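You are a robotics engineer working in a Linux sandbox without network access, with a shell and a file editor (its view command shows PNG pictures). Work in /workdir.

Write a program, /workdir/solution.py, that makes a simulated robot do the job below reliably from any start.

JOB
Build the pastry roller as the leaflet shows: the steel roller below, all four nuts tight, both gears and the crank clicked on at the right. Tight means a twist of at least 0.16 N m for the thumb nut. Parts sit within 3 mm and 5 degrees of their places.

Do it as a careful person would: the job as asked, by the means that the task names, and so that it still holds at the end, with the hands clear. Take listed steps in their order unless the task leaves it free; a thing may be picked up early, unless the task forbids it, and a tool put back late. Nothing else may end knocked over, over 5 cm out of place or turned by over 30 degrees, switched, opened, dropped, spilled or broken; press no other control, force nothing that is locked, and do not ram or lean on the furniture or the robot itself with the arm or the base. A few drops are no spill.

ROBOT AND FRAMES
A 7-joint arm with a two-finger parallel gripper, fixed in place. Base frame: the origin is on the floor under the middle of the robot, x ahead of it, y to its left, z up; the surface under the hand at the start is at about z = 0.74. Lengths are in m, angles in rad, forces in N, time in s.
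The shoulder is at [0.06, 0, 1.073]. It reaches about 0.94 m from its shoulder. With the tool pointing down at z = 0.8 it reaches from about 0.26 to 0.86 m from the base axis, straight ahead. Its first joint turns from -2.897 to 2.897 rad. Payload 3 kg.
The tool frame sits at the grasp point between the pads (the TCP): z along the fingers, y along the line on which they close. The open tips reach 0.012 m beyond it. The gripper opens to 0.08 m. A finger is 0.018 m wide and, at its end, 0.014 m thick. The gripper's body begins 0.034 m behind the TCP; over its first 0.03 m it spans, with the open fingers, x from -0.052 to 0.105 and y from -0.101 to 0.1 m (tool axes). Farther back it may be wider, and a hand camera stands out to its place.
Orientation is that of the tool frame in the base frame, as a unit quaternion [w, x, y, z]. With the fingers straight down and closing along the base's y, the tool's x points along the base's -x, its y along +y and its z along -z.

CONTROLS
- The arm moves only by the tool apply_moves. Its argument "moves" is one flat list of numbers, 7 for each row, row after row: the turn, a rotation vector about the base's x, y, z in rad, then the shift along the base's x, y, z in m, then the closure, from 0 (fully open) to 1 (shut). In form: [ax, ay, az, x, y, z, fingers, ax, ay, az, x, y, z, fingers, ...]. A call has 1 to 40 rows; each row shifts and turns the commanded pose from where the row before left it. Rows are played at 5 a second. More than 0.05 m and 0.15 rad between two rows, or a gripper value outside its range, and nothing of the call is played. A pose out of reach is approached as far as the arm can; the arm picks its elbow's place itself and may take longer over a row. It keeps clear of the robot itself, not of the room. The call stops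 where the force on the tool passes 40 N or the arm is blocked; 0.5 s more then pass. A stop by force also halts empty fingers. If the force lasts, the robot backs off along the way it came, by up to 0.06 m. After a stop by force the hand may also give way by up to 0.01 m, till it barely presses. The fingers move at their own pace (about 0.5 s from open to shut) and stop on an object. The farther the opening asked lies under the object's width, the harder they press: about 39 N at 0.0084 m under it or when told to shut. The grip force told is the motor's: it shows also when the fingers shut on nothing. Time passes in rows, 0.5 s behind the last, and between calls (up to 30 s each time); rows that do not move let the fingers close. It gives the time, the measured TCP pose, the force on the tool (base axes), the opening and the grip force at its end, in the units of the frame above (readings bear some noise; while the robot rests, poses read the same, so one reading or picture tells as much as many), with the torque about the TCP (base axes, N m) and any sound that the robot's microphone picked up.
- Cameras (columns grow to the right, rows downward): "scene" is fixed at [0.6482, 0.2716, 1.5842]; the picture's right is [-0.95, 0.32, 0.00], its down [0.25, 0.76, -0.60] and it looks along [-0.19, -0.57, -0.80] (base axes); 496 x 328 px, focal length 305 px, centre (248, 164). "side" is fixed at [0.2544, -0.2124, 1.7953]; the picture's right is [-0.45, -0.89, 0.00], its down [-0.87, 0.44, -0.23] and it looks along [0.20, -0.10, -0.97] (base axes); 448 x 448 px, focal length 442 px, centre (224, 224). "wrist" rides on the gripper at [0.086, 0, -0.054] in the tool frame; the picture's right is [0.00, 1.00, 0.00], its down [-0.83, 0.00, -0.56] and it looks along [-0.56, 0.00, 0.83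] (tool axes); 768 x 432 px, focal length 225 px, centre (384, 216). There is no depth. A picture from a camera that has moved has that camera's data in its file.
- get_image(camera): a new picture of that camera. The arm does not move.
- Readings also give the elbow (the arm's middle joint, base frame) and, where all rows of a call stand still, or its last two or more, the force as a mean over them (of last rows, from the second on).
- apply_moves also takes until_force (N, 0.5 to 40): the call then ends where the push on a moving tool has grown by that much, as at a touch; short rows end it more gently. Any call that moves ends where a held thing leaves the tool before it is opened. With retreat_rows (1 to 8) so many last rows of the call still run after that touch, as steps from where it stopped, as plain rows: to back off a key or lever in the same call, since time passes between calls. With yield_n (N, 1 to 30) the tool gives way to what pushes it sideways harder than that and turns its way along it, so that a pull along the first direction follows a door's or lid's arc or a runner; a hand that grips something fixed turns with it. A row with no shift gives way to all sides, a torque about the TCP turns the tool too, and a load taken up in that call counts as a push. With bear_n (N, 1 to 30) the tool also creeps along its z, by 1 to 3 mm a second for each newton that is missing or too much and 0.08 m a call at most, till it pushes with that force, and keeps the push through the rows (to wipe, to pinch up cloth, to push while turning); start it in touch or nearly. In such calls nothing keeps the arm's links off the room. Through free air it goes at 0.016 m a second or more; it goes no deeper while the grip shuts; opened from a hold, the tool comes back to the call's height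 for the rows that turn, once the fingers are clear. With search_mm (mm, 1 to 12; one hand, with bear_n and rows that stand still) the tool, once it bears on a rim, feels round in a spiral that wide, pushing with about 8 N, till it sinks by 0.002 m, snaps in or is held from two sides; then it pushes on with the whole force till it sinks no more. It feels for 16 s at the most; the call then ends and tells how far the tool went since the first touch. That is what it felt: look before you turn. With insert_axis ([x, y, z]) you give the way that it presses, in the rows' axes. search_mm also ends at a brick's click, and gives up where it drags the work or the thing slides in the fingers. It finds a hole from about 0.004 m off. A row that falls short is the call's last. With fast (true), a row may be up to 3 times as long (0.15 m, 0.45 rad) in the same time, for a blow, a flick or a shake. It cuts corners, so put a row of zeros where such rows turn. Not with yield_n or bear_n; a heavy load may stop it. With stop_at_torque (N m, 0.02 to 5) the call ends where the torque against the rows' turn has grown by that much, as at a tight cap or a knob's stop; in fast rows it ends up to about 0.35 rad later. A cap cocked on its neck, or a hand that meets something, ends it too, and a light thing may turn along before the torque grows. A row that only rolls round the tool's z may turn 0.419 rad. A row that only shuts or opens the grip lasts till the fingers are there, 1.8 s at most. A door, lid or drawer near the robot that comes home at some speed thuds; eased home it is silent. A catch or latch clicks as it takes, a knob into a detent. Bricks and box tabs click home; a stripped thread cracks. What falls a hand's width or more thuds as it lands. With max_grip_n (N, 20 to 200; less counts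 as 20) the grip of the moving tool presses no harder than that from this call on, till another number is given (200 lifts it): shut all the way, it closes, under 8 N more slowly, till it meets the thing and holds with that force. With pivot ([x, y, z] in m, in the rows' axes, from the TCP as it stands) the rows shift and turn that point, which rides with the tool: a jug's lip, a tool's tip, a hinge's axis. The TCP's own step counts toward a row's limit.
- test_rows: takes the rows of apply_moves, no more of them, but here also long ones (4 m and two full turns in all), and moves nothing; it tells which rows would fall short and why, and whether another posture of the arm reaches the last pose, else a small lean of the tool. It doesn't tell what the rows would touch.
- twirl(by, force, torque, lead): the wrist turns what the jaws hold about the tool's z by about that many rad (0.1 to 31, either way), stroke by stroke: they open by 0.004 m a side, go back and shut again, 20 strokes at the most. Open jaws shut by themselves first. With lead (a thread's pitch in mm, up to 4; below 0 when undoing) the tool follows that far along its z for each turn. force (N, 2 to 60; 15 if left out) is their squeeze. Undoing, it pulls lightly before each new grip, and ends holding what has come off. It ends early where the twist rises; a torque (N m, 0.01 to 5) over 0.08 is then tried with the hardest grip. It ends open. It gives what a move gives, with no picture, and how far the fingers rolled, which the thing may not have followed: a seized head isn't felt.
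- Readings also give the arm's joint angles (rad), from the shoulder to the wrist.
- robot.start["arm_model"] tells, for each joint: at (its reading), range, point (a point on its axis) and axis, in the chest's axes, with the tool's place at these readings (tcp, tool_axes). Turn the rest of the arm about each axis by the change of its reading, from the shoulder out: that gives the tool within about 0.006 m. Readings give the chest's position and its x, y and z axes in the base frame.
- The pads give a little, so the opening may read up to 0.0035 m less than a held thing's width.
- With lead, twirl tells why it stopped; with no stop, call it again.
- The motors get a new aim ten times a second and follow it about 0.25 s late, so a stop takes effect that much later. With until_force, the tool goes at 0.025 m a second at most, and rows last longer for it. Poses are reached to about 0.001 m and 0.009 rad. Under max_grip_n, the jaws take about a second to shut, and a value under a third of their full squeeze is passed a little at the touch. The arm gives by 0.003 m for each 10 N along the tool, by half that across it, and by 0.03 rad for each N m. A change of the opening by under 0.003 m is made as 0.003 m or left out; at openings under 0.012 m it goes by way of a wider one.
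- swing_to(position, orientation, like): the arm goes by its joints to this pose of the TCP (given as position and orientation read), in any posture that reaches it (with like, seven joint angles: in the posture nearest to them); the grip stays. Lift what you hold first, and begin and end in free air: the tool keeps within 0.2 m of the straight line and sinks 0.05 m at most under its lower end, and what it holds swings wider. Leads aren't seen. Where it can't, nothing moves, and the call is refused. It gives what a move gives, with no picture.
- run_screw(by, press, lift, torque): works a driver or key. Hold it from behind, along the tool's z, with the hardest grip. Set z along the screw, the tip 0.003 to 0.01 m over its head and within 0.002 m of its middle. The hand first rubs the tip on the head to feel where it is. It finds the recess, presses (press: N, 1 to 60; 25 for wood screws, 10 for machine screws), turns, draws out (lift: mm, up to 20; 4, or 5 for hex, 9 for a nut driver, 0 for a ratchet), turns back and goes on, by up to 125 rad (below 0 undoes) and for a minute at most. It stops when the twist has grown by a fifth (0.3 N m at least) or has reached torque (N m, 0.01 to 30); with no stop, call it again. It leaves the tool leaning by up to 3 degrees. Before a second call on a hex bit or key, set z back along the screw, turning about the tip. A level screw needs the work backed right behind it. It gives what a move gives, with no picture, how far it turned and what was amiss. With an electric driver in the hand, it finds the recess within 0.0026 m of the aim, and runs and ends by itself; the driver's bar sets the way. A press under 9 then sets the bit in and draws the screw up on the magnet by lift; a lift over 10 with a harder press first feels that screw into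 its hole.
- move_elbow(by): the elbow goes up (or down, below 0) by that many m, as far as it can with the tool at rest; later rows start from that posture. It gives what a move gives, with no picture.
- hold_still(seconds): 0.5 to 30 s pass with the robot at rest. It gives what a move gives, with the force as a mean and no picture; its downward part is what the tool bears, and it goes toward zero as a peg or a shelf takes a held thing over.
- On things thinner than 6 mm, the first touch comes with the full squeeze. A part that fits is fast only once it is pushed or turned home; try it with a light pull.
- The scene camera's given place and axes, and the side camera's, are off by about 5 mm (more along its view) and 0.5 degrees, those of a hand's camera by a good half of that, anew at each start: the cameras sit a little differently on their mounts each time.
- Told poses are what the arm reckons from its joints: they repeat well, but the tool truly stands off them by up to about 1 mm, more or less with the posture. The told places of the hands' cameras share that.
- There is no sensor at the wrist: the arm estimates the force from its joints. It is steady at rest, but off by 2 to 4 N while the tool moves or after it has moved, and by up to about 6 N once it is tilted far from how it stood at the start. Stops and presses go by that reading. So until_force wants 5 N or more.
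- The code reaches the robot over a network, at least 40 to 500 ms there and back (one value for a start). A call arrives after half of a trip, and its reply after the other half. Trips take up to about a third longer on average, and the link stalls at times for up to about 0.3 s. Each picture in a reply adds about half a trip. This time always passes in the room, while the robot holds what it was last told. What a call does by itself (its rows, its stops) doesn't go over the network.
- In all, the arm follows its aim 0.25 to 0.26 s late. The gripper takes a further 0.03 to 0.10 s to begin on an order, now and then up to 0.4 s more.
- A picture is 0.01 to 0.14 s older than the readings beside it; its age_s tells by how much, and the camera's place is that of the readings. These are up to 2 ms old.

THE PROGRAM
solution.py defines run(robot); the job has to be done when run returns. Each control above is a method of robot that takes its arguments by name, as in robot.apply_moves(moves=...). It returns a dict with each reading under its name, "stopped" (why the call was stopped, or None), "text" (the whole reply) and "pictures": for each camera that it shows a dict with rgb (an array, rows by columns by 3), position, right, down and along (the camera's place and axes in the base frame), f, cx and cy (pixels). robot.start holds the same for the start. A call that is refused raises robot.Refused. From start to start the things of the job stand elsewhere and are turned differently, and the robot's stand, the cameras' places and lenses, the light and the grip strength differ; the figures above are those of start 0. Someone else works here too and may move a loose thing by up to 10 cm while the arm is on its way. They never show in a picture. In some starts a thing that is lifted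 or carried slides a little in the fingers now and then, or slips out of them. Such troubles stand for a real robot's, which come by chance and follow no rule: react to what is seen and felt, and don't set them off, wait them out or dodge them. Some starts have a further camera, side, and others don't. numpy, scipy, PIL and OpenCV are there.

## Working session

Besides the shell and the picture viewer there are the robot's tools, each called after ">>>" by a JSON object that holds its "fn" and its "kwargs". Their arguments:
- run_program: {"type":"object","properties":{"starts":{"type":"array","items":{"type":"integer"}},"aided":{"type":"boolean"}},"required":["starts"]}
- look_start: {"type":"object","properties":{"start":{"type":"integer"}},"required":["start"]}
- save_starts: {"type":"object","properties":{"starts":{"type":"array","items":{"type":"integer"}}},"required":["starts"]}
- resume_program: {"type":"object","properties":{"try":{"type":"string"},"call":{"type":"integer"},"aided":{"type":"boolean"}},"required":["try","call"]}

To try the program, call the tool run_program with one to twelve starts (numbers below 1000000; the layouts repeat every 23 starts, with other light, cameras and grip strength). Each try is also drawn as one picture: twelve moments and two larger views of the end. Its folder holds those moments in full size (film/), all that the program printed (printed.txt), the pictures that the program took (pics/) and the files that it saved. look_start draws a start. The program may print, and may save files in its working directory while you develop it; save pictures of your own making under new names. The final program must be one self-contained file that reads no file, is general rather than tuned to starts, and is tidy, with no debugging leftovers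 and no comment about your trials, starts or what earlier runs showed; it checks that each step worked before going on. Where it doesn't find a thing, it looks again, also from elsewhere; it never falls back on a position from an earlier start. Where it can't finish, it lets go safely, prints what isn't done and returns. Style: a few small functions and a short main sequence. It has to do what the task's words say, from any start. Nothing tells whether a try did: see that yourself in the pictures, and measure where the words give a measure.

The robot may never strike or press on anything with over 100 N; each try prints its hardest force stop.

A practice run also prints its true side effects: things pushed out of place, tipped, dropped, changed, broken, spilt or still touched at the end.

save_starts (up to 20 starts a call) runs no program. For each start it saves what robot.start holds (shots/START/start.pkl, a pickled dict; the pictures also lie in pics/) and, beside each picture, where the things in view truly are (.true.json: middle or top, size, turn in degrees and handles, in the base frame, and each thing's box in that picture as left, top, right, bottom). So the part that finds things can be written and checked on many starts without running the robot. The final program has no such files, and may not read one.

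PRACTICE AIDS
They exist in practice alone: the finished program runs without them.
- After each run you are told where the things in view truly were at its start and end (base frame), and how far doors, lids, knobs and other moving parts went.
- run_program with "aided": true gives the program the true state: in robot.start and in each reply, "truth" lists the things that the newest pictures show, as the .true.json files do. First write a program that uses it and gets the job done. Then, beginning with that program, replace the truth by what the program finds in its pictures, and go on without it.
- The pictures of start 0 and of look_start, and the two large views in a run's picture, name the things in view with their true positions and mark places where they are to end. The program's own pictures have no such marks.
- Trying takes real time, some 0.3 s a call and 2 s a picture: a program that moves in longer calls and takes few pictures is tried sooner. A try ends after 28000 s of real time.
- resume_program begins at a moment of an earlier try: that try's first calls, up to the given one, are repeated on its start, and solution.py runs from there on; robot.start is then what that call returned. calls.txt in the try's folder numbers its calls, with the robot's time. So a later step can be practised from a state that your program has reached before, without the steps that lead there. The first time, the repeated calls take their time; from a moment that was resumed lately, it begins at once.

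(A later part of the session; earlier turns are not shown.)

View /workdir/tmp/a.png

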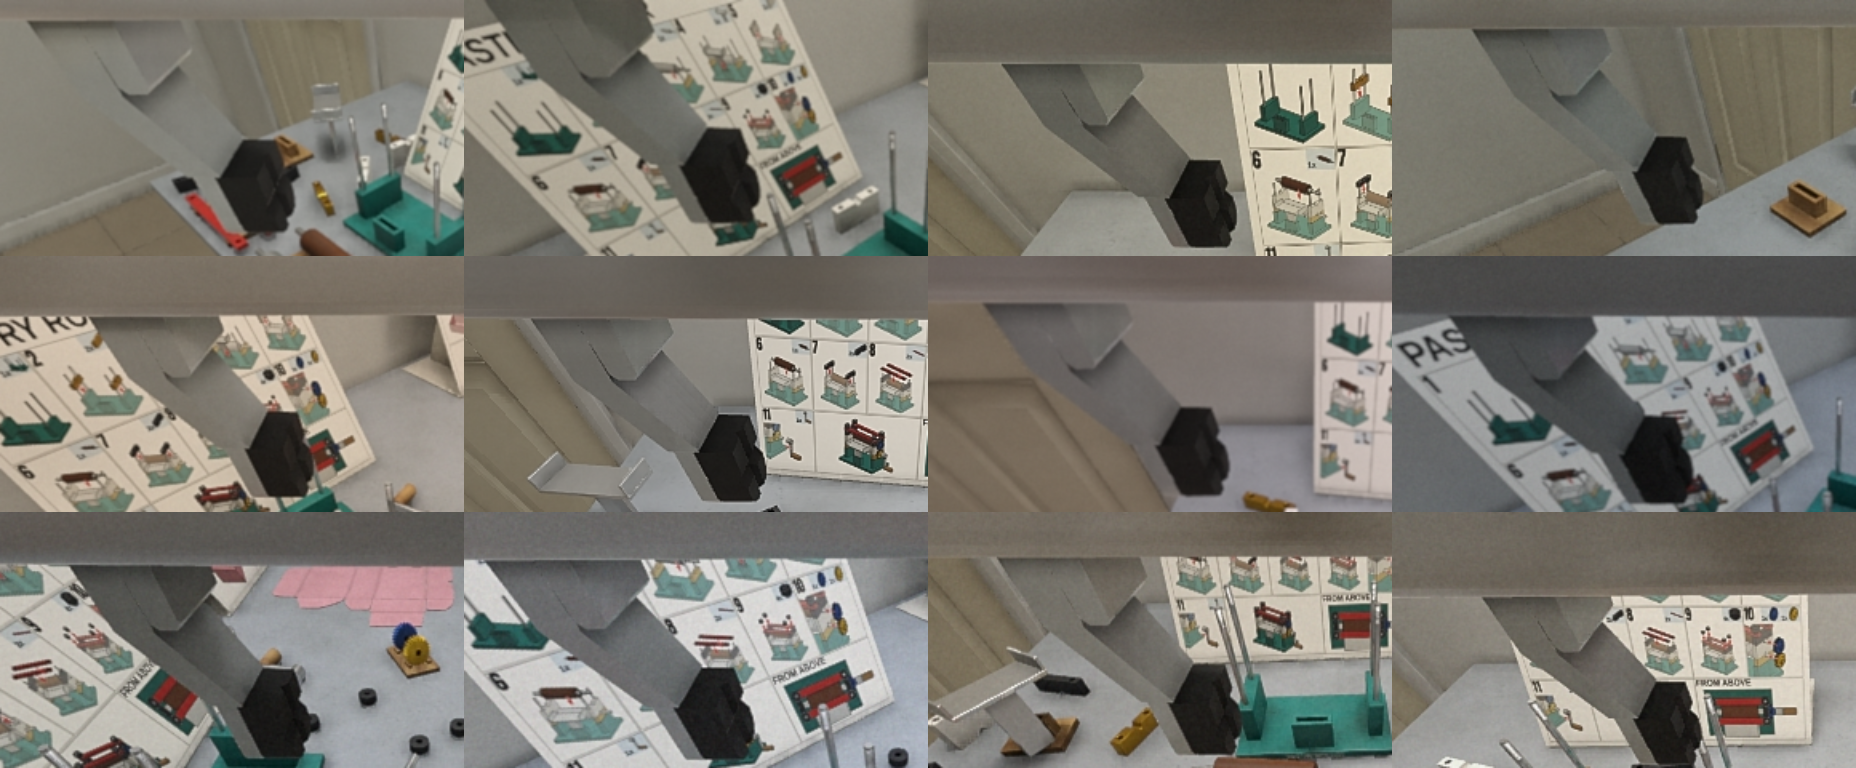

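View /workdir/tmp/b.png

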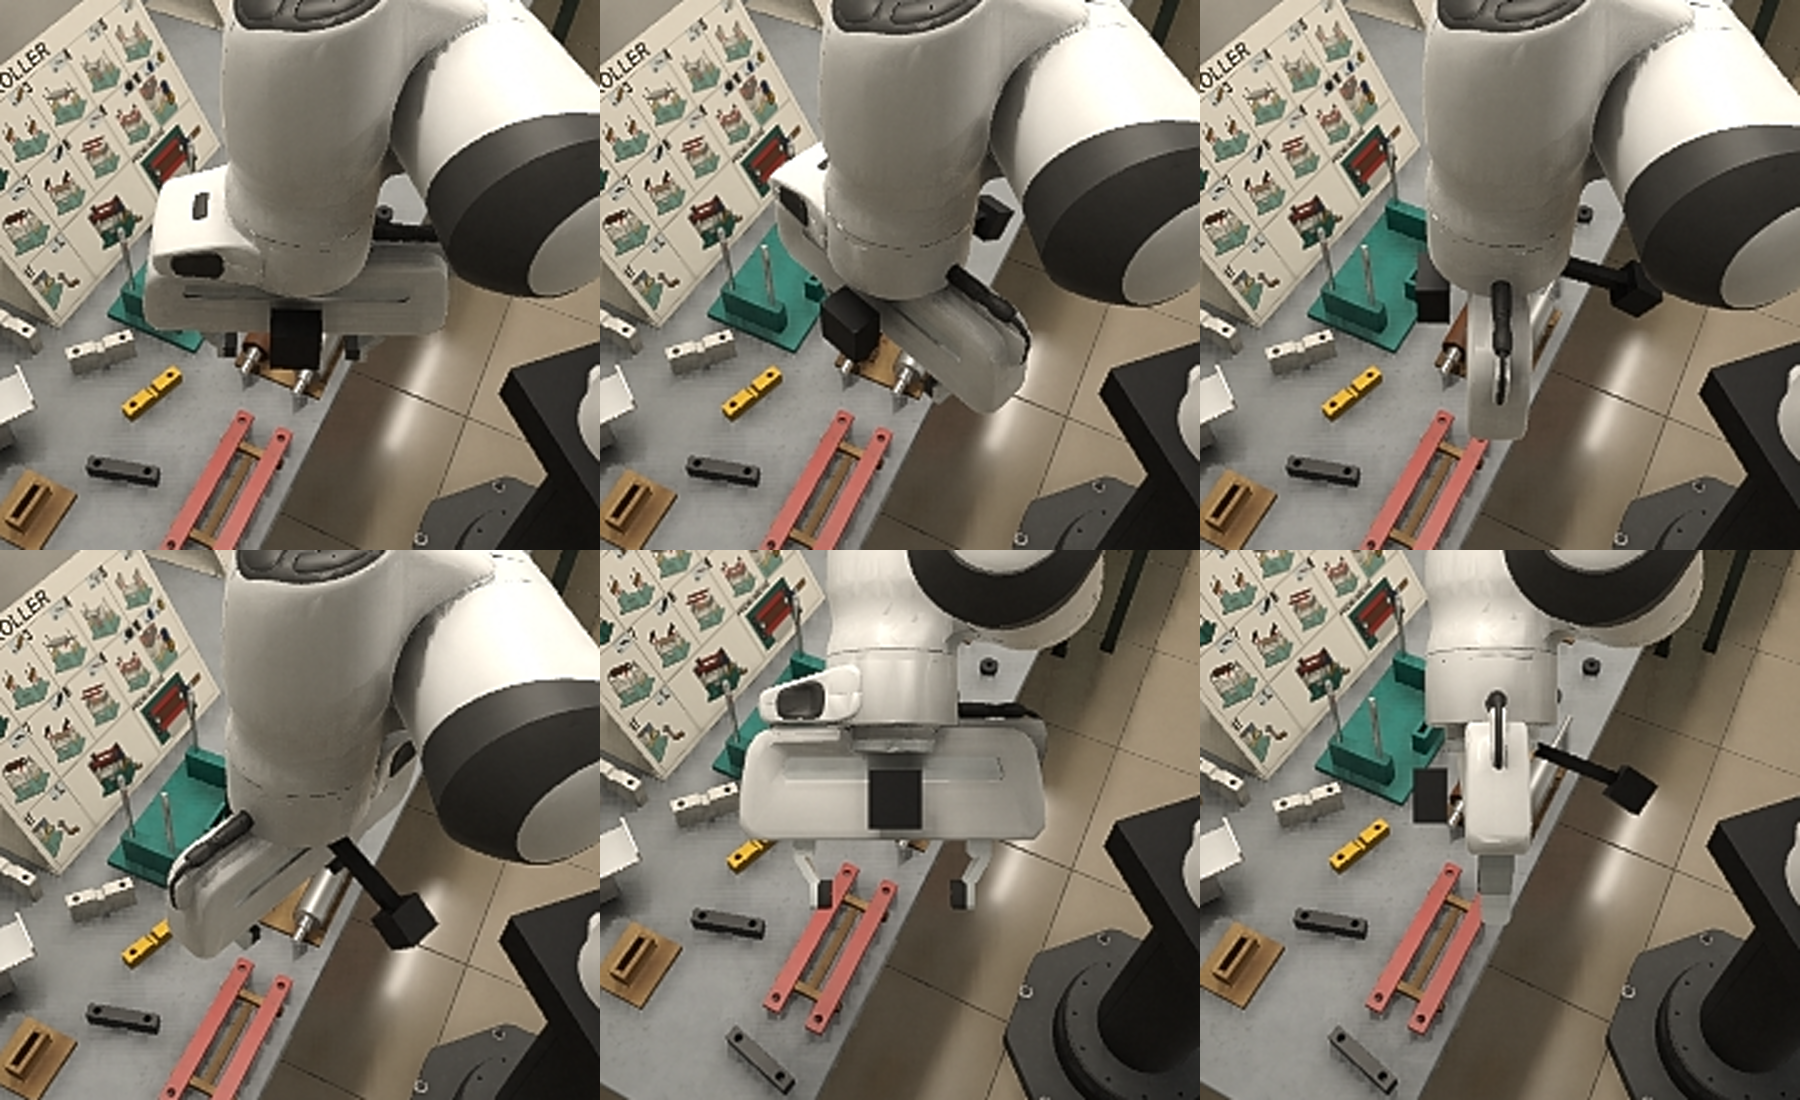

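```bash
cd /workdir; cat > tmp/ba2.py <<'E'
import cv2,glob,json,pickle,numpy as np
from scipy.optimize import least_squares
from scipy.spatial.transform import Rotation as Rot
np.set_printoptions(precision=3,suppress=True,linewidth=150)
L=[l for l in pickle.load(open('runs/007_start0/log.pkl','rb')) if l[0]=='wrist'][:12]
a=np.radians(34.2); CR=np.array([[0,1,0],[-np.cos(a),0,-np.sin(a)],[-np.sin(a),0,np.cos(a)]]).T; CP=np.array([0.0862,0,-0.0555])
K=[];D=[];C1=[];C2=[]
sift=cv2.SIFT_create(3000)
for c,r,j in L:
    R=np.array([j['right'],j['down'],j['along']]).T; U,_,V=np.linalg.svd(R); C1.append((np.array(j['position']),U@V))
    T=Rot.from_quat(r['orientation'],scalar_first=True).as_matrix(); C2.append((r['position']+T@CP,T@CR))
    im=cv2.resize(cv2.cvtColor(j['rgb'],cv2.COLOR_RGB2GRAY),None,fx=2,fy=2,interpolation=cv2.INTER_CUBIC)
    m=np.zeros_like(im); m[:570]=255; m[:830,:200]=255; m[:830,-200:]=255
    k,d=sift.detectAndCompute(im,m); K.append((np.array([q.pt for q in k])-0.25+0.5)/2); D.append(d)
M=[]
for a in range(len(L)):
  for b in range(a+1,len(L)):
    for m,n in cv2.BFMatcher().knnMatch(D[a],D[b],k=2):
        if m.distance<0.65*n.distance: M.append((a,b,*K[a][m.queryIdx],*K[b][m.trainIdx]))
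M=np.array(M); print(len(M))
ia=M[:,0].astype(int); ib=M[:,1].astype(int)
for name,C in (('cam',C1),('tool',C2)):
  P=np.array([c[0] for c in C]); RR=np.array([c[1] for c in C]); 
  def res(x,free):
    x=x*free
    R=RR@Rot.from_rotvec(x[3:6]).as_matrix(); p=P+RR@x[:3]; f=225.4+x[6]*1000
    def d(i,uv):
        n=(uv-[384+x[8]*1000,216+x[9]*1000])/f; n=n*(1+x[7]*(n**2).sum(1,keepdims=True))
        v=np.einsum('nij,nj->ni',R[i],np.c_[n,np.ones(len(n))]); return v/np.linalg.norm(v,axis=1,keepdims=True)
    da,db=d(ia,M[:,2:4]),d(ib,M[:,4:6]); t=p[ib]-p[ia]; t/=np.linalg.norm(t,axis=1,keepdims=True)
    n=np.cross(t,da); n/=np.linalg.norm(n,axis=1,keepdims=True)
    return (n*db).sum(1)*225
  for free in ([0]*10,[1]*6+[0]*4,[1]*8+[0]*2,[1]*10):
    free=np.array(free); r=least_squares(res,np.zeros(10),args=(free,),loss='cauchy',f_scale=0.3,x_scale=0.001)
    print(name,r.x*1000,np.median(abs(r.fun)))
E
python3 tmp/ba2.py
```

```text
4819
cam [0. 0. 0. 0. 0. 0. 0. 0. 0. 0.] 1.4693015593190004
cam [-1.668 -2.648  1.634 -6.279  0.176  1.022  0.     0.     0.     0.   ] 0.19852571291287535
cam [-1.676 -2.451  2.404 -5.416  0.205  0.993 -0.671 -0.111  0.     0.   ] 0.19742487801371958
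cam [-1.553 -2.383  0.756 -6.625  0.196  1.108 -0.011 -2.679  0.135  0.449] 0.19699889919229663
tool [0. 0. 0. 0. 0. 0. 0. 0. 0. 0.] 1.520998469709047
tool [-1.669 -2.99   3.52  -5.758 -0.133  3.875  0.     0.     0.     0.   ] 0.2316976141580801
tool [-1.648 -2.679  4.561 -4.407 -0.207  3.905 -1.109  0.146  0.     0.   ] 0.22542496023490177
tool [-1.749 -2.498  4.86  -6.507 -0.166  3.55  -0.277  1.951 -0.113  0.803] 0.21903797658714835
```

```bash
mkdir -p /workdir/src /workdir/dev; cd /workdir; cat > src/a_geometry.py <<'E'
"""Builds the pastry roller: finds each part by its edges, plans a grip, fits it, checks it."""
import itertools

import cv2
import numpy as np
from scipy.spatial.transform import Rotation

MM = 0.001
X, Y, Z = np.eye(3)


# ---------------------------------------------------------------- poses

def pose(rotation=np.eye(3), position=(0, 0, 0)):
    result = np.eye(4)
    result[:3, :3], result[:3, 3] = rotation, position
    return result


def shift(vector):
    return pose(position=vector)


def turn(axis, degrees):
    return pose(Rotation.from_rotvec(np.radians(degrees) * np.asarray(axis, float)).as_matrix())


def inverse(frame):
    return pose(frame[:3, :3].T, -frame[:3, :3].T @ frame[:3, 3])


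def carry(frame, points):
    return points @ frame[:3, :3].T + frame[:3, 3]


def unit(vectors):
    return vectors / np.maximum(np.linalg.norm(vectors, axis=-1, keepdims=True), 1e-12)


def twist(start, end):
    """The turn and the shift, in the outer axes, that lead from one pose to another."""
    rotation = Rotation.from_matrix(end[:3, :3] @ start[:3, :3].T).as_rotvec()
    return np.r_[rotation, end[:3, 3] - start[:3, 3]]


def twisted(frame, step):
    return pose(Rotation.from_rotvec(step[:3]).as_matrix() @ frame[:3, :3], frame[:3, 3] + step[3:])


def apart(first, second):
    """Distance in metres and angle in degrees between two poses."""
    step = twist(first, second)
    return np.linalg.norm(step[3:]), np.degrees(np.linalg.norm(step[:3]))


# ---------------------------------------------------------------- shapes (sizes in mm)

def box(x, y, z):
    """A solid from three spans; a single number is a width about zero."""
    spans = np.array([(-s / 2, s / 2) if np.isscalar(s) else s for s in (x, y, z)]) * MM
    return spans.min(1), spans.max(1), -1


def rod(axis, span, diameter, at=(0, 0, 0)):
    spans = [span if i == axis else (at[i] - diameter / 2, at[i] + diameter / 2) for i in range(3)]
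    return (*box(*spans)[:2], axis)


def line(start, end, spacing=4 * MM):
    count = int(np.clip(round(np.linalg.norm(end - start) / spacing), 2, 24))
    points = start + np.outer((np.arange(count) + 0.5) / count, end - start)
    return np.c_[points, np.tile(unit(end - start), (count, 1))]


def ring(axis, centre, radius):
    count = 12 if radius < 7 * MM else 24
    angle = (np.arange(count)[:, None] + 0.5) * 2 * np.pi / count
    u, v = np.eye(3)[(axis + 1) % 3], np.eye(3)[(axis + 2) % 3]
    return np.c_[centre + radius * (np.cos(angle) * u + np.sin(angle) * v), np.cos(angle) * v - np.sin(angle) * u]


def hole(axis, centre, diameter):
    return ring(axis, np.array(centre) * MM, diameter / 2 * MM)


def solid_edges(low, high, axis):
    if axis >= 0:
        radius = (high - low)[axis - 1] / 2
        ends = [np.where(np.arange(3) == axis, end, (low + high) / 2) for end in (low, high)]
        return [ring(axis, end, radius) for end in ends]
    corners = [np.where(bits, high, low) for bits in itertools.product((0, 1), repeat=3)]
    return [line(corners[i], corners[i + d]) for d in (1, 2, 4) for i in range(8) if not i & d]


class Shape:
    """Boxes and rods along the axes of a part's own frame, with the edges that they show."""

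    def __init__(self, solids, marks=(), plain=()):
        self.low, self.high, self.axis = (np.array(column) for column in zip(*solids, *plain))
        self.edges = np.vstack([edge for solid in solids for edge in solid_edges(*solid)] + list(marks))
        self.rods = [solid for solid in solids if solid[2] >= 0]

    def hides(self, points, eye, grow=-0.2 * MM):
        """Which of the points lie in or behind the shape, as seen from the eye."""
        ray = eye - points
        ray = np.where(np.abs(ray) < 1e-9, 1e-9, ray)[:, None]
        first = (self.low - grow - points[:, None]) / ray
        second = (self.high + grow - points[:, None]) / ray
        near = np.maximum(np.minimum(first, second).max(2), 0)
        far = np.minimum(np.maximum(first, second).min(2), 1)
        for i in np.flatnonzero(self.axis >= 0):
            across = np.arange(3) != self.axis[i]
            start, way = (points - (self.low[i] + self.high[i]) / 2)[:, across], ray[:, 0, across]
            radius = (self.high[i] - self.low[i])[across][0] / 2 + grow
            square = (way ** 2).sum(1)
            middle = -(start * way).sum(1) / square
            half = np.sqrt(np.maximum(middle ** 2 - ((start ** 2).sum(1) - radius ** 2) / square, 0))
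            near[:, i], far[:, i] = np.maximum(near[:, i], middle - half), np.minimum(far[:, i], middle + half)
        return (far > near).any(1)

    def contours(self, eye):
        """Points and directions of all edges, with the outlines that the rods show to the eye."""
        edges = [self.edges]
        for low, high, axis in self.rods:
            along, radius = np.eye(3)[axis], (high - low)[axis - 1] / 2
            centre, half = (low + high) / 2, along * (high - low) / 2
            sight = (eye - centre) * (1 - along)
            cosine = min(radius / max(np.linalg.norm(sight), 1e-9), 1)
            for sign in (1, -1):
                out = cosine * unit(sight) + sign * np.sqrt(1 - cosine ** 2) * np.cross(along, unit(sight))
                edges.append(line(centre + radius * out - half, centre + radius * out + half))
        return np.vstack(edges)

    def outline(self, eye):
        edges = self.contours(eye)
        return edges[~self.hides(edges[:, :3], eye)]
E
cat > dev/meas.py <<'E'
import sys,glob,json,pickle
exec(open('/workdir/src/a_geometry.py').read())
np.set_printoptions(precision=2,suppress=True,linewidth=170)
_a=np.radians(34.2); MOUNT=pose(np.array([[0,1,0],[-np.cos(_a),0,-np.sin(_a)],[-np.sin(_a),0,np.cos(_a)]]).T,[0.0862,0,-0.0555])
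def cam_of(j):
    U,_,V=np.linalg.svd(np.array([j['right'],j['down'],j['along']]).T); return pose(U@V,j['position'])
class V:
    def __init__(s,rgb,j,width=0.08):
        s.rgb=rgb; s.told=cam_of(j); s.f=j['f']; s.c=np.array([j['cx'],j['cy']])-0.5; s.img=cv2.GaussianBlur(rgb.astype(np.float32),(0,0),0.6); s.width=width
        s.set(np.zeros(6))
    def set(s,h): s.cam=s.told@twisted(np.eye(4),h)
    def proj(s,P):
        q=carry(inverse(s.cam),P); return q[:,:2]/q[:,2:]*s.f+s.c
    def ray(s,u,v): return s.cam[:3,3],unit(s.cam[:3,:3]@np.r_[(np.array([u,v])-s.c)/s.f,1])
    def hit(s,u,v,z):
        o,d=s.ray(u,v); return o+d*(z-o[2])/d[2]
def load_run(run,idx):
    fs=sorted(glob.glob(f'/workdir/runs/{run}/pics/*wrist.png'))
    return [V(cv2.imread(fs[i])[...,::-1].copy(),json.load(open(fs[i][:-3]+'json'))) for i in idx]
def hand(w):
    w=w*500
    return Shape([box(44,210,(-100,-35))]+[box(24,(s*(w-2),s*(w+17)),(-12,14)) for s in(1,-1)]+[box(26,(s*(w+1),s*(w+28)),(-40,-8)) for s in(1,-1)])
def search(v,uv,n,reach):
    s=np.arange(-reach-1,reach+1.01,0.5); t=n[:,::-1]*[1,-1]
    g=(uv[:,None]+s[:,None]*n[:,None]).astype(np.float32)
    prof=sum(cv2.remap(v.img,g+(k*t[:,None]).astype(np.float32),None,cv2.INTER_CUBIC) for k in(-1,0,1))/3
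    gr=np.linalg.norm(prof[:,2:]-prof[:,:-2],axis=2); s=s[1:-1]
    pk=(gr[:,1:-1]>=gr[:,:-2])&(gr[:,1:-1]>gr[:,2:])
    sc=pk*np.sqrt(gr[:,1:-1])*np.exp(-(s[1:-1]/reach)**2); i=sc.argmax(1)+1; r=np.arange(len(i))
    a,b,c=gr[r,i-1],gr[r,i],gr[r,i+1]
    return s[i]+0.25*(a-c)/np.minimum(a-2*b+c,-1e-6), b*(sc.max(1)>0)
import builtins
def fitmodel(model,par,posef,views,H,free,freeH=False,reaches=(6,4,3,2,2,1.5,1.5),perview=False,verbose=True):
    """par: dict; model(par)->Shape; posef(par)->pose"""
    par=dict(par); H=np.array(H,float); D=np.zeros((len(views),6))
    for reach in reaches:
        sh,T=model(par),posef(par); J=[];Rr=[];W=[]; nf=len(free); ncol=nf+6+6*len(views)
        alts=[]
        for k in free:
            p2=dict(par); p2[k]+=0.001; alts.append((model(p2),posef(p2)))
        for vi,v in enumerate(views):
            v.set(H+D[vi]); eye=carry(inverse(T),v.cam[:3,3]); E=sh.contours(eye); P=carry(T,E[:,:3])
            tool=v.cam@inverse(MOUNT); ok=~sh.hides(E[:,:3],eye)&~hand(v.width).hides(carry(inverse(tool),P),MOUNT[:3,3],0.003)
            uv=v.proj(P); t=v.proj(P+1e-4*E[:,3:]@T[:3,:3].T)-uv; ok&=(uv>6).all(1)&(uv<[762,426]).all(1)&(carry(inverse(v.cam),P)[:,2]>0.02)
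            n=unit(t)[:,::-1]*[1,-1]; uv,n,P=uv[ok],n[ok],P[ok]
            if not ok.any(): continue
            off,st=search(v,uv,n,reach); j=np.zeros((len(uv),ncol))
            for c,(s2,T2) in enumerate(alts):
                E2=s2.contours(carry(inverse(T2),v.cam[:3,3]))
                if len(E2)==len(E): j[:,c]=((v.proj(carry(T2,E2[ok,:3]))-uv)*n).sum(1)/0.001
            for c in range(6):
                v.set(H+D[vi]+np.eye(6)[c]*1e-6); d=((v.proj(P)-uv)*n).sum(1)/1e-3
                if freeH: j[:,nf+c]=d
                if perview: j[:,nf+6+6*vi+c]=d
            v.set(H+D[vi]); J.append(j);Rr.append(off);W.append(np.clip((st-3)/10,0,1))
        J=np.vstack(J);Rr=np.concatenate(Rr);W=np.concatenate(W); x=np.zeros(ncol)
        pr=np.r_[np.full(nf,0.01),np.full(6,0.01),np.full(6*len(views),1.0)]
        x0=np.r_[np.zeros(nf+6),D.ravel()*1000]
        for it in range(6):
            w=W/(1+((Rr-J@x)/(0.25*reach))**2)
            x=np.linalg.solve(J.T@(J*w[:,None])+np.diag(pr),J.T@(w*Rr)-pr*x0)
        for c,k in enumerate(free): par[k]+=x[c]
        H+=x[nf:nf+6]/1000; D+=x[nf+6:].reshape(-1,6)/1000
    for vi,v in enumerate(views): v.set(H+D[vi])
    if verbose: print({k:round(float(par[k]),2) for k in free},'H',H*1000,'res',np.median(abs(Rr-J@x)[W>0.5]).round(3))
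    return par,H,D
def overlay(v,sh,T,k=3,size=640,flip=True):
    eye=carry(inverse(T),v.cam[:3,3]); E=sh.outline(eye); uv=v.proj(carry(T,E[:,:3]))
    lo=np.clip(uv.min(0)-12,0,[700,380]).astype(int); hi=np.clip(uv.max(0)+12,40,[768,432]).astype(int); k=size/max(hi-lo)
    im=cv2.resize(v.rgb[lo[1]:hi[1],lo[0]:hi[0]],None,fx=k,fy=k,interpolation=cv2.INTER_CUBIC)
    im=(255*(im/255.)**0.75).astype(np.uint8)
    for p in (uv-lo+0.5)*k-0.5: cv2.circle(im,tuple(np.round(p*16).astype(int)),20,(255,0,255),-1,cv2.LINE_AA,4)
    if flip: im=im[::-1,::-1]
    return np.pad(im,((0,max(0,size+2-im.shape[0])),(0,max(0,size+2-im.shape[1])),(0,0)))[:size+2,:size+2]
def save(ims,fn='/workdir/tmp/a.png',cols=3):
    ims=list(ims); ims+=[np.zeros_like(ims[0])]*(-len(ims)%cols)
    cv2.imwrite(fn,np.vstack([np.hstack(ims[r:r+cols]) for r in range(0,len(ims),cols)])[...,::-1])
def flat(p): return shift(np.array([p['x'],p['y'],p['z']])*MM)@turn(Z,p['yaw'])
H0=np.array([-6.279,0.176,1.022,-1.668,-2.648,1.634])/1000
def ortho(v,T,z,xr,yr,k=3):
    xs=np.arange(xr[0],xr[1],1/k); ys=np.arange(yr[1],yr[0],-1/k); gx,gy=np.meshgrid(xs,ys)
    uv=v.proj(carry(T,np.c_[gx.ravel(),gy.ravel(),np.full(gx.size,z)]*MM)).reshape(*gx.shape,2).astype(np.float32)
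    im=cv2.remap(v.rgb,uv,None,cv2.INTER_CUBIC)
    for x in range(int(np.ceil(xr[0]/20))*20,xr[1],20):
        cv2.line(im,(int((x-xr[0])*k),0),(int((x-xr[0])*k),8),(255,0,0)); cv2.putText(im,str(x),(int((x-xr[0])*k)-10,20),0,0.35,(255,0,0))
    for y in range(int(np.ceil(yr[0]/20))*20,yr[1],20):
        cv2.line(im,(0,int((yr[1]-y)*k)),(8,int((yr[1]-y)*k)),(255,0,0)); cv2.putText(im,str(y),(10,int((yr[1]-y)*k)+3),0,0.35,(255,0,0))
    return im
E
cat > dev/m1.py <<'E'
exec(open('/workdir/dev/meas.py').read())
L=[l for l in pickle.load(open('/workdir/runs/007_start0/log.pkl','rb')) if l[0]=='wrist'][:11]
vs=[V(p['rgb'],p) for c,r,p in L]
def base(p):
    s=[box(p['L'],(p['y0'],p['y1']),(0,p['t']))]
    for sx in(1,-1):
        s.append(box((sx*(p['px']-p['pw']/2),sx*(p['px']+p['pw']/2)),p['pl'],(p['t'],p['ph'])))
        for sy in(1,-1): s.append(rod(2,(p['ph'],p['top']),p['d'],(sx*p['qx'],sy*p['qy'],0)))
    s.append(box(p['sl'],(p['sy']-p['sw']/2,p['sy']+p['sw']/2),(p['t'],p['sh'])))
    marks=solid_edges(*box(p['il'],(p['sy']-p['iw']/2,p['sy']+p['iw']/2),(p['sh']-20,p['sh'])))
    return Shape(s,marks)
par=dict(x=518+7,y=-405-7,z=740,yaw=-135,L=216,y0=-79,y1=59,t=12,px=86,pw=18,pl=84,ph=58,top=173,d=8,qx=86,qy=30,sl=52,sy=-52,sw=20,sh=42,il=40,iw=10)
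for v in vs: v.set(H0)
if __name__=='__main__':
  save([overlay(vs[i],base(par),flat(par)) for i in (0,1,3,6,8,9)])
E
python3 dev/m1.py
```

```text
(no output)
```

View /workdir/tmp/a.png

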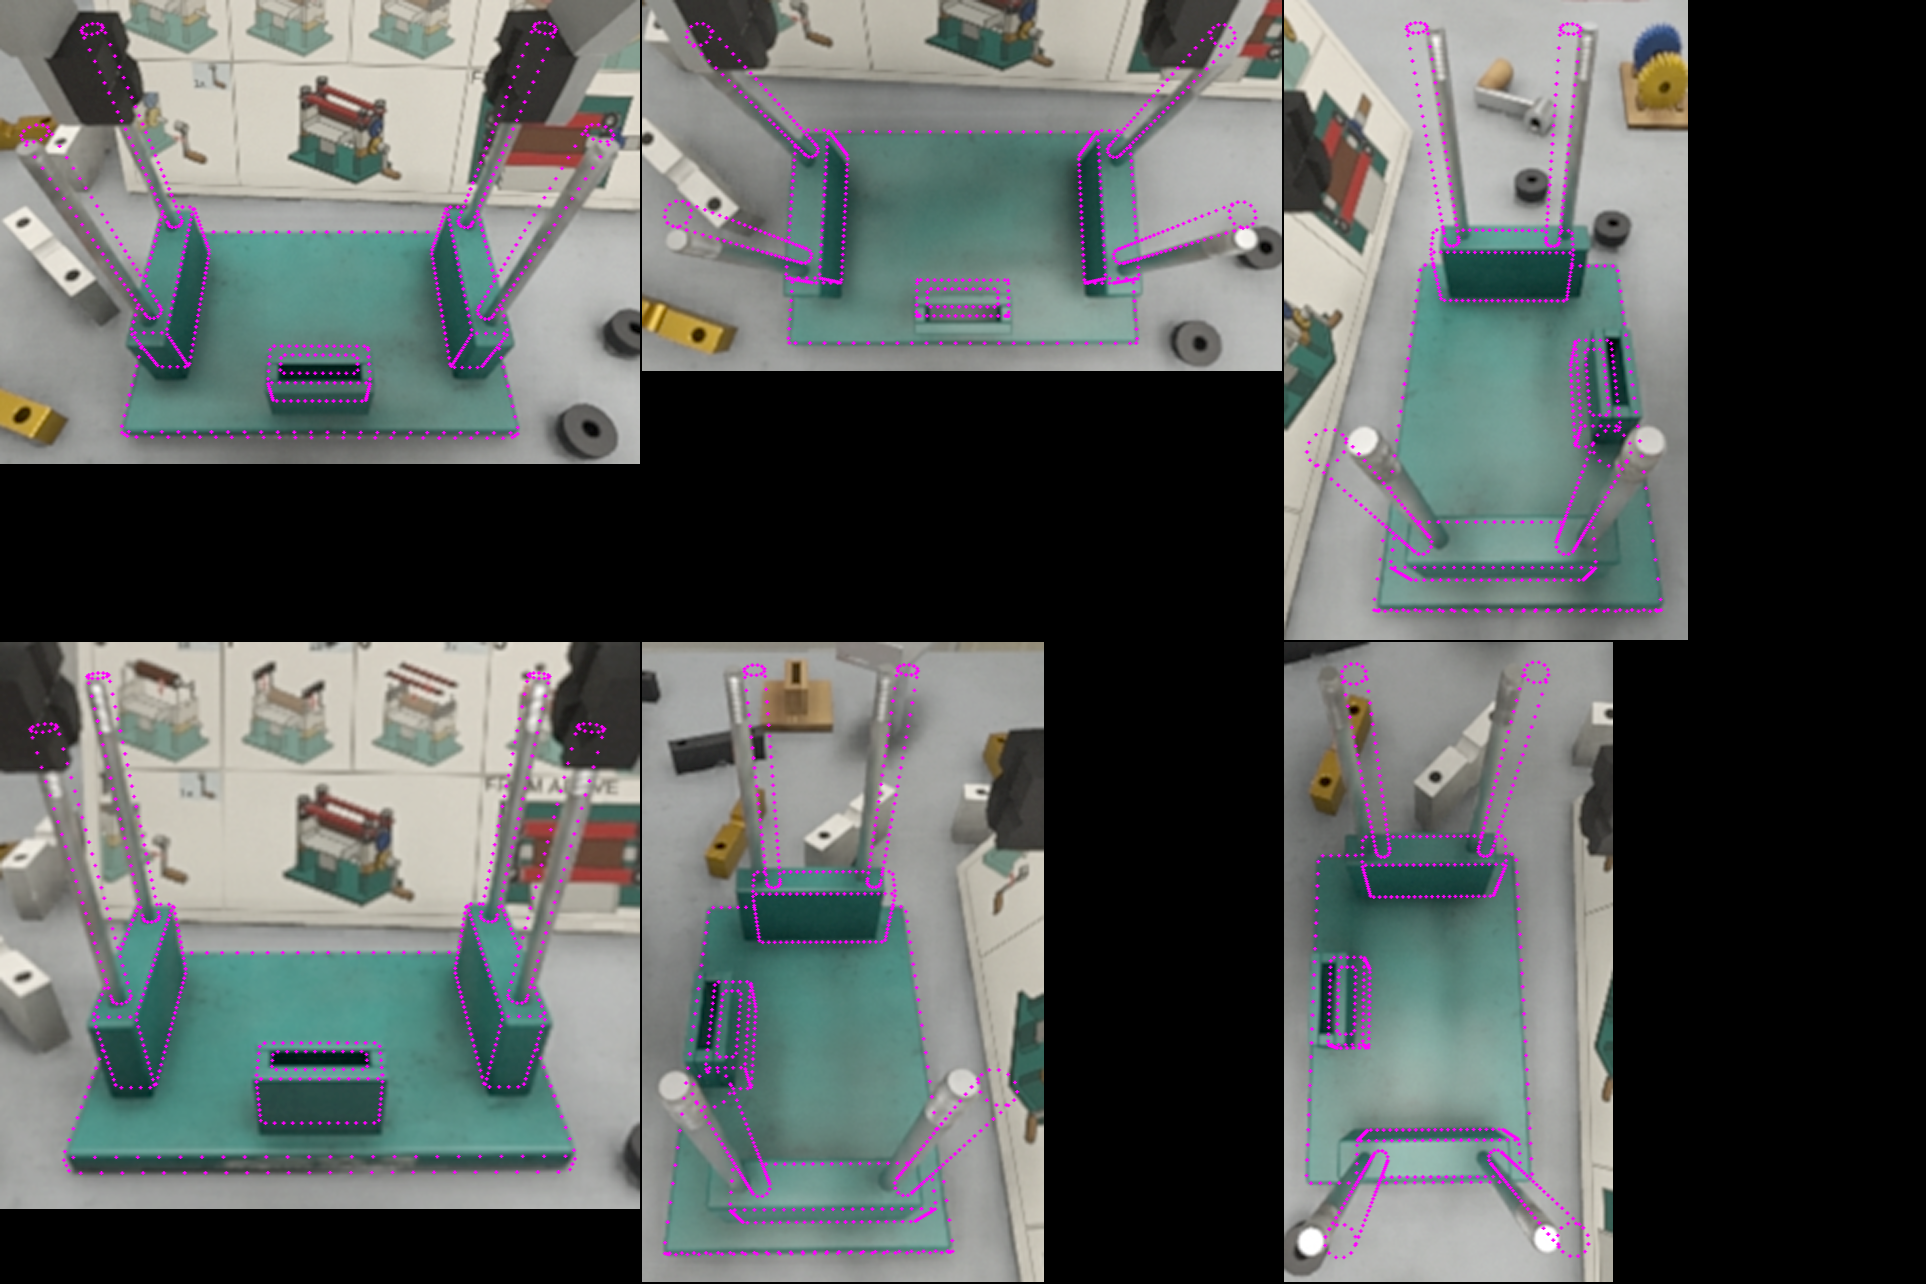

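```bash
cd /workdir; cat > dev/m2.py <<'E'
exec(open('/workdir/dev/m1.py').read().replace("if __name__=='__main__'","if 0"))
par.update(x=518+2.8,y=-405-2.8,y0=-73,y1=65,pl=90,sy=-55,ph=57)
fr=[k for k in par if k!='z']
par,H,D=fitmodel(base,par,flat,vs,H0,fr,reaches=(6,5,4,3,3,2,2))
par,H,D=fitmodel(base,par,flat,vs,H,fr+['z'],freeH=True,perview=True,reaches=(3,2,2,1.5,1.5,1.5))
print(D*1000)
for i,(c,r,p) in enumerate(L):
    T=pose(Rotation.from_quat(r['orientation'],scalar_first=True).as_matrix(),r['position'])
    print(twist(np.eye(4),inverse(vs[i].told)@T@MOUNT)*1000)
pickle.dump((par,H),open('/workdir/tmp/basefit.pkl','wb'))
save([overlay(vs[i],base(par),flat(par),size=900) for i in (1,3)],cols=2)
E
python3 dev/m2.py
```

```text
{'x': 519.45, 'y': -406.84, 'yaw': -134.75, 'L': 215.47, 'y0': -71.67, 'y1': 65.41, 't': 14.32, 'px': 84.89, 'pw': 18.0, 'pl': 90.0, 'ph': 62.59, 'top': 172.54, 'd': 7.62, 'qx': 85.18, 'qy': 30.1, 'sl': 51.81, 'sy': -55.0, 'sw': 18.15, 'sh': 47.49, 'il': 49.09, 'iw': 10.0} H [-6.28  0.18  1.02 -1.67 -2.65  1.63] res 0.415
{'x': 519.52, 'y': -406.99, 'yaw': -134.85, 'L': 222.27, 'y0': -73.86, 'y1': 67.56, 't': 14.0, 'px': 87.62, 'pw': 18.0, 'pl': 90.0, 'ph': 64.26, 'top': 177.29, 'd': 7.86, 'qx': 87.9, 'qy': 31.02, 'sl': 54.07, 'sy': -55.0, 'sw': 20.87, 'sh': 53.35, 'il': 53.96, 'iw': 10.0, 'z': 739.47} H [-6.92 -0.14  2.88 -1.68 -2.53 -6.68] res 0.264
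[[ 0.53 -0.02 -0.03  0.03  0.27 -0.36]
 [-0.36  0.05  0.31  0.05  0.18 -0.63]
 [-0.32  0.2   0.   -0.01  0.18  0.23]
 [ 0.03  0.11 -0.02  0.08  0.08  0.29]
 [-0.02  0.26 -0.38 -0.1  -0.11  0.27]
 [ 0.17  0.01 -0.15  0.26 -0.43  0.18]
 [-0.23  0.03 -0.07 -0.13  0.33 -1.38]
 [-0.1  -0.42 -0.28 -0.02 -0.01  0.23]
 [-0.03  0.16 -0.1  -0.3   0.14  0.44]
 [ 0.36 -0.09 -0.06 -0.04 -0.32  0.16]
 [-0.04 -0.31  0.77  0.19 -0.31  0.59]]
[-1.48 -1.27  1.3   0.46 -0.52  0.05]
[-2.06 -0.91  0.58  0.24  0.6   0.48]
[-2.81  0.18 -0.23 -0.06 -0.27  0.09]
[ 1.48  1.49  2.11 -0.24  0.18  0.19]
[ 1.74  0.34  1.33 -0.2   0.38  0.13]
[-0.89  2.31  0.38 -0.23 -0.09  0.35]
[-1.08 -1.73  1.08  0.17 -0.51 -0.33]
[-0.58 -0.56  0.39  0.12  0.03  0.18]
[-0.02 -0.6   1.79 -0.09  0.46  0.23]
[ 0.78 -1.37 -0.74  0.01  0.59  0.56]
[ 2.15 -0.79  1.28 -0.18  0.24  0.36]
```

View /workdir/tmp/a.png

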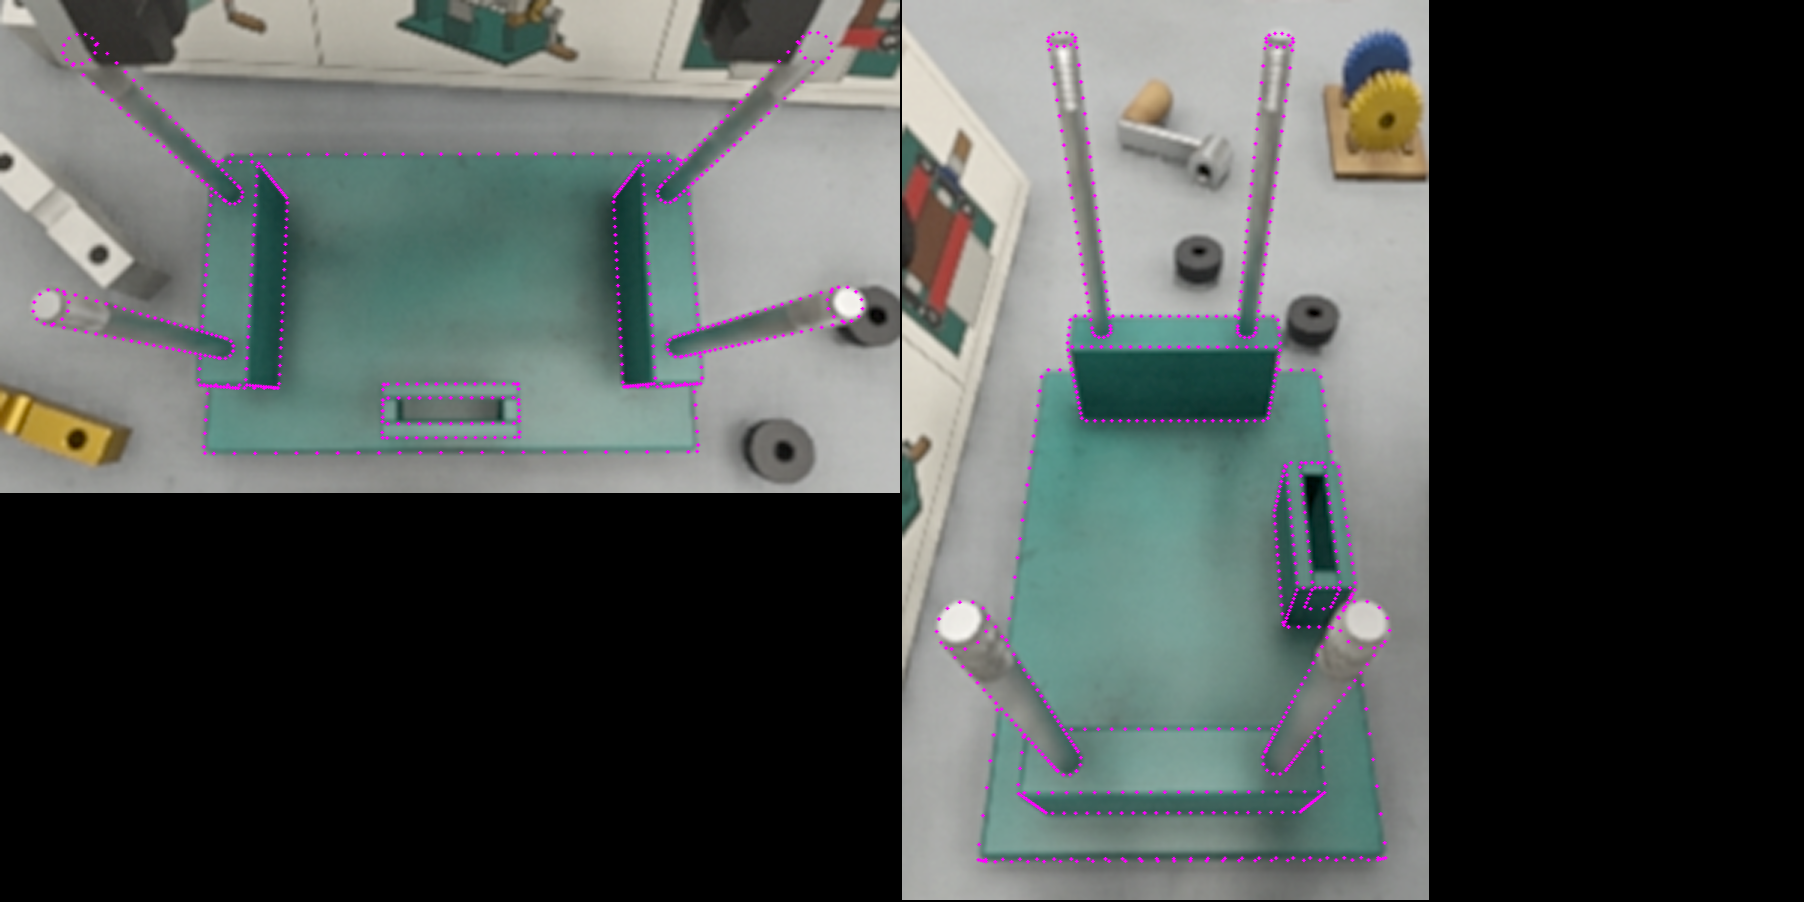

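```bash
cd /workdir; cat > dev/m3.py <<'E'
exec(open('/workdir/dev/m1.py').read().replace("if __name__=='__main__'","if 0"))
par.update(x=519.5,y=-407,y0=-72,y1=66,pl=88.3,sy=-54.1,ph=62,t=13,pw=20.2,px=85,qx=85,sh=52,sw=20.2,iw=9.5,il=41,yaw=-134.8)
fr=[k for k in par if k not in('top','L')]
par,H,D=fitmodel(base,par,flat,vs,H0,fr,freeH=True,reaches=(4,3,3,2,2,1.5,1.5,1.5))
par,H,D=fitmodel(base,par,flat,vs,H,fr,freeH=True,perview=True,reaches=(2,1.5,1.5,1.5))
print(D.std(0)*1000)
pickle.dump((par,H),open('/workdir/tmp/basefit.pkl','wb'))
# blocks
def block(p):
    m=[hole(2,(0,s*p['q'],p['h']),p['d']) for s in(1,-1)]
    if p['g']: m+=[line(np.array([-8,s*p['g']/2,p['h']])*MM,np.array([8,s*p['g']/2,p['h']])*MM) for s in(1,-1)]
    return Shape([box(p['w'],p['l'],(0,p['h']))],m)
ims=[]
for nm,idx,p in (('bottom',[24,25,28,29,30][:2],dict(x=612,y=-235,yaw=-64,h=22.1,g=11)),('double',[24,25,26],dict(x=660,y=-310,yaw=-87,h=41.6,g=11)),('cover',[22,23],dict(x=672,y=17,yaw=-148,h=24.1,g=0))):
    p.update(z=740,w=16,l=84,q=30,d=9); v=load_run('006_start0',idx)
    p,_,_=fitmodel(block,p,flat,v,H,['x','y','yaw'],reaches=(8,6,4,3))
    p,_,_=fitmodel(block,p,flat,v,H,['x','y','yaw','w','l','q','d']+(['g'] if p['g'] else []),reaches=(3,2,2,2))
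    ims.append(overlay(v[0],block(p),flat(p),size=480))
def bar(p): return Shape([box(p['l'],p['w'],(0,8))],[hole(2,(s*p['q'],0,8),p['d']) for s in(1,-1)])
v=load_run('006_start0',[17,19,20,21]); p=dict(x=542,y=-62,z=752,yaw=-135,l=196,w=20,q=85,d=9)
p,_,_=fitmodel(bar,p,flat,v,H,['x','y','yaw']); p,_,_=fitmodel(bar,p,flat,v,H,list(p),reaches=(3,2,2,2)); ims.append(overlay(v[1],bar(p),flat(p),size=480))
def roller(p): return Shape([rod(0,p['bl'],p['bd']),rod(0,(p['bl']/2,p['c']),p['cd']),rod(0,(-p['c'],-p['bl']/2),p['cd']),rod(0,(p['c'],p['j']),p['jd']),rod(0,(p['l'],-p['c']),p['jd']),rod(0,(p['j'],p['r']),p['sd'])])
for p in (dict(x=367+14,y=-251+14,r=137),dict(x=427+5,y=-293+5,r=113)):
    p.update(z=768,yaw=-134,bl=124.5,bd=40,c=76.1,cd=16,j=95.1,jd=10,l=-96.2,sd=9); v=load_run('006_start0',[14,15,16,17,18])
    p,_,_=fitmodel(roller,p,flat,v,H,['x','y','yaw'],reaches=(8,6,4,3)); p,_,_=fitmodel(roller,p,flat,v,H,list(p),reaches=(6,4,3,2,2,2)); ims.append(overlay(v[2],roller(p),flat(p),size=480))
def nut(p): return Shape([rod(2,(p['n'],p['h']),p['D']),rod(2,(0,p['n']),p['nd'])],[hole(2,(0,0,p['h']),p['d'])])
v=load_run('006_start0',[13,14,15]); p=dict(x=288,y=-392,z=740,yaw=0,n=5,h=17,D=27,nd=18,d=9)
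p,_,_=fitmodel(nut,p,flat,v,H,['x','y','h','D','d']); ims.append(overlay(v[0],nut(p),flat(p),size=480))
def gear(p): return Shape([rod(0,(0,p['w']),p['D']),rod(0,(p['w'],p['l']),p['hd'])],[hole(0,(0,0,0),p['d']),hole(0,(p['l'],0,0),p['d'])])
v=load_run('006_start0',range(1,7))
for p in (dict(x=212+7,y=-531+7),dict(x=174+7,y=-566+7)):
    p.update(z=768,yaw=-137,w=12.1,l=20.2,D=43,hd=20,d=9)
    p,_,_=fitmodel(gear,p,flat,v,H,['x','y','yaw']); p,_,_=fitmodel(gear,p,flat,v,H,list(p),reaches=(4,3,3,2)); ims.append(overlay(v[3],gear(p),flat(p),size=480))
def feed(p): return Shape([box(p['l'],p['w'],(p['t0'],p['t1'])),box((p['l']/2-p['ww'],p['l']/2),p['w'],(p['t1'],p['h'])),box((-p['l']/2+p['ww'],-p['l']/2),p['w'],(p['t1'],p['h'])),box(p['ll'],(p['ly']-p['lw']/2,p['ly']+p['lw']/2),(0,p['t0']))])
v=load_run('006_start0',range(27,32)); p=dict(x=804,y=-230,z=740,yaw=11,l=116,w=54.1,t0=86,t1=90,ww=3,h=104.1,ll=40,ly=0,lw=8)
p,_,_=fitmodel(feed,p,flat,v,H,['x','y','yaw']); p,_,_=fitmodel(feed,p,flat,v,H,[k for k in p if k!='z'],reaches=(5,4,3,2,2)); ims+=[overlay(v[i],feed(p),flat(p),size=480) for i in(0,1)]
v=load_run('006_start0',range(7,12))
for q in v: q.set(H)
for i,uv in ((1,(376,242)),(1,(346,147)),(1,(355,237)),(1,(402,226)),(1,(424,132))): print(v[i].hit(767-uv[0],431-uv[1],0.751)*1000)
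save(ims,cols=4)
E
python3 dev/m3.py
```

```text
{'x': 519.38, 'y': -406.83, 'z': 740.12, 'yaw': -134.97, 'y0': -71.86, 'y1': 65.6, 't': 14.68, 'px': 85.23, 'pw': 18.53, 'pl': 87.3, 'ph': 62.82, 'd': 7.66, 'qx': 85.53, 'qy': 30.21, 'sl': 52.58, 'sy': -53.35, 'sw': 20.31, 'sh': 52.99, 'il': 41.02, 'iw': 8.89} H [-7.68 -1.05  4.76 -1.42 -2.87  0.49] res 0.286
{'x': 519.45, 'y': -406.9, 'z': 740.4, 'yaw': -134.84, 'y0': -71.76, 'y1': 65.68, 't': 14.65, 'px': 85.42, 'pw': 18.71, 'pl': 87.26, 'ph': 62.56, 'd': 7.65, 'qx': 85.56, 'qy': 30.21, 'sl': 52.65, 'sy': -53.35, 'sw': 20.38, 'sh': 52.85, 'il': 41.05, 'iw': 8.94} H [-7.69 -0.1   2.76 -1.65 -2.71  0.24] res 0.244
[0.29 0.21 0.21 0.13 0.2  0.31]
{'x': 612.29, 'y': -236.31, 'yaw': -63.49} H [-7.69 -0.1   2.76 -1.65 -2.71  0.24] res 0.457
{'x': 612.33, 'y': -236.38, 'yaw': -63.45, 'w': 16.15, 'l': 85.18, 'q': 30.66, 'd': 9.19, 'g': 13.04} H [-7.69 -0.1   2.76 -1.65 -2.71  0.24] res 0.206
{'x': 660.78, 'y': -311.72, 'yaw': -85.57} H [-7.69 -0.1   2.76 -1.65 -2.71  0.24] res 0.696
{'x': 661.68, 'y': -312.84, 'yaw': -87.17, 'w': 17.01, 'l': 85.86, 'q': 30.84, 'd': 8.61, 'g': 11.63} H [-7.69 -0.1   2.76 -1.65 -2.71  0.24] res 0.243
{'x': 671.8, 'y': 17.12, 'yaw': -148.07} H [-7.69 -0.1   2.76 -1.65 -2.71  0.24] res 0.502
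{'x': 672.14, 'y': 16.66, 'yaw': -148.1, 'w': 16.14, 'l': 85.81, 'q': 30.44, 'd': 9.65} H [-7.69 -0.1   2.76 -1.65 -2.71  0.24] res 0.352
{'x': 543.08, 'y': -60.82, 'yaw': -134.84} H [-7.69 -0.1   2.76 -1.65 -2.71  0.24] res 0.694
{'x': 542.04, 'y': -61.81, 'z': 753.76, 'yaw': -134.81, 'l': 196.15, 'w': 19.82, 'q': 85.4, 'd': 9.33} H [-7.69 -0.1   2.76 -1.65 -2.71  0.24] res 0.453
{'x': 380.89, 'y': -235.24, 'yaw': -133.92} H [-7.69 -0.1   2.76 -1.65 -2.71  0.24] res 0.764
{'x': 380.38, 'y': -236.54, 'r': 135.99, 'z': 769.95, 'yaw': -134.01, 'bl': 119.28, 'bd': 39.84, 'c': 76.13, 'cd': 17.13, 'j': 93.79, 'jd': 12.02, 'l': -95.66, 'sd': 9.49} H [-7.69 -0.1   2.76 -1.65 -2.71  0.24] res 0.516
{'x': 433.07, 'y': -286.33, 'yaw': -134.15} H [-7.69 -0.1   2.76 -1.65 -2.71  0.24] res 1.02
{'x': 432.71, 'y': -286.55, 'r': 111.91, 'z': 769.81, 'yaw': -134.05, 'bl': 119.95, 'bd': 39.92, 'c': 75.83, 'cd': 18.2, 'j': 94.02, 'jd': 12.13, 'l': -95.55, 'sd': 10.26} H [-7.69 -0.1   2.76 -1.65 -2.71  0.24] res 0.438
{'x': 287.2, 'y': -392.22, 'h': 18.71, 'D': 27.37, 'd': 10.04} H [-7.69 -0.1   2.76 -1.65 -2.71  0.24] res 0.385
{'x': 219.37, 'y': -524.16, 'yaw': -136.67} H [-7.69 -0.1   2.76 -1.65 -2.71  0.24] res 0.595
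{'x': 219.03, 'y': -523.62, 'z': 769.6, 'yaw': -136.24, 'w': 12.31, 'l': 20.18, 'D': 44.03, 'hd': 21.89, 'd': 10.39} H [-7.69 -0.1   2.76 -1.65 -2.71  0.24] res 0.466
{'x': 180.37, 'y': -559.53, 'yaw': -136.93} H [-7.69 -0.1   2.76 -1.65 -2.71  0.24] res 0.528
{'x': 180.63, 'y': -559.88, 'z': 769.5, 'yaw': -136.87, 'w': 11.77, 'l': 20.09, 'D': 44.44, 'hd': 21.42, 'd': 10.4} H [-7.69 -0.1   2.76 -1.65 -2.71  0.24] res 0.313
{'x': 804.45, 'y': -229.98, 'yaw': 11.48} H [-7.69 -0.1   2.76 -1.65 -2.71  0.24] res 0.609
{'x': 804.34, 'y': -229.73, 'yaw': 11.42, 'l': 116.95, 'w': 54.02, 't0': 84.72, 't1': 89.25, 'ww': 3.58, 'h': 104.82, 'll': 39.33, 'ly': -0.05, 'lw': 6.96} H [-7.69 -0.1   2.76 -1.65 -2.71  0.24] res 0.37
[ 302.81 -589.61  751.  ]
[ 324.23 -656.07  751.  ]
[ 314.35 -592.4   751.  ]
[ 288.46 -599.08  751.  ]
[ 271.15 -669.84  751.  ]
```

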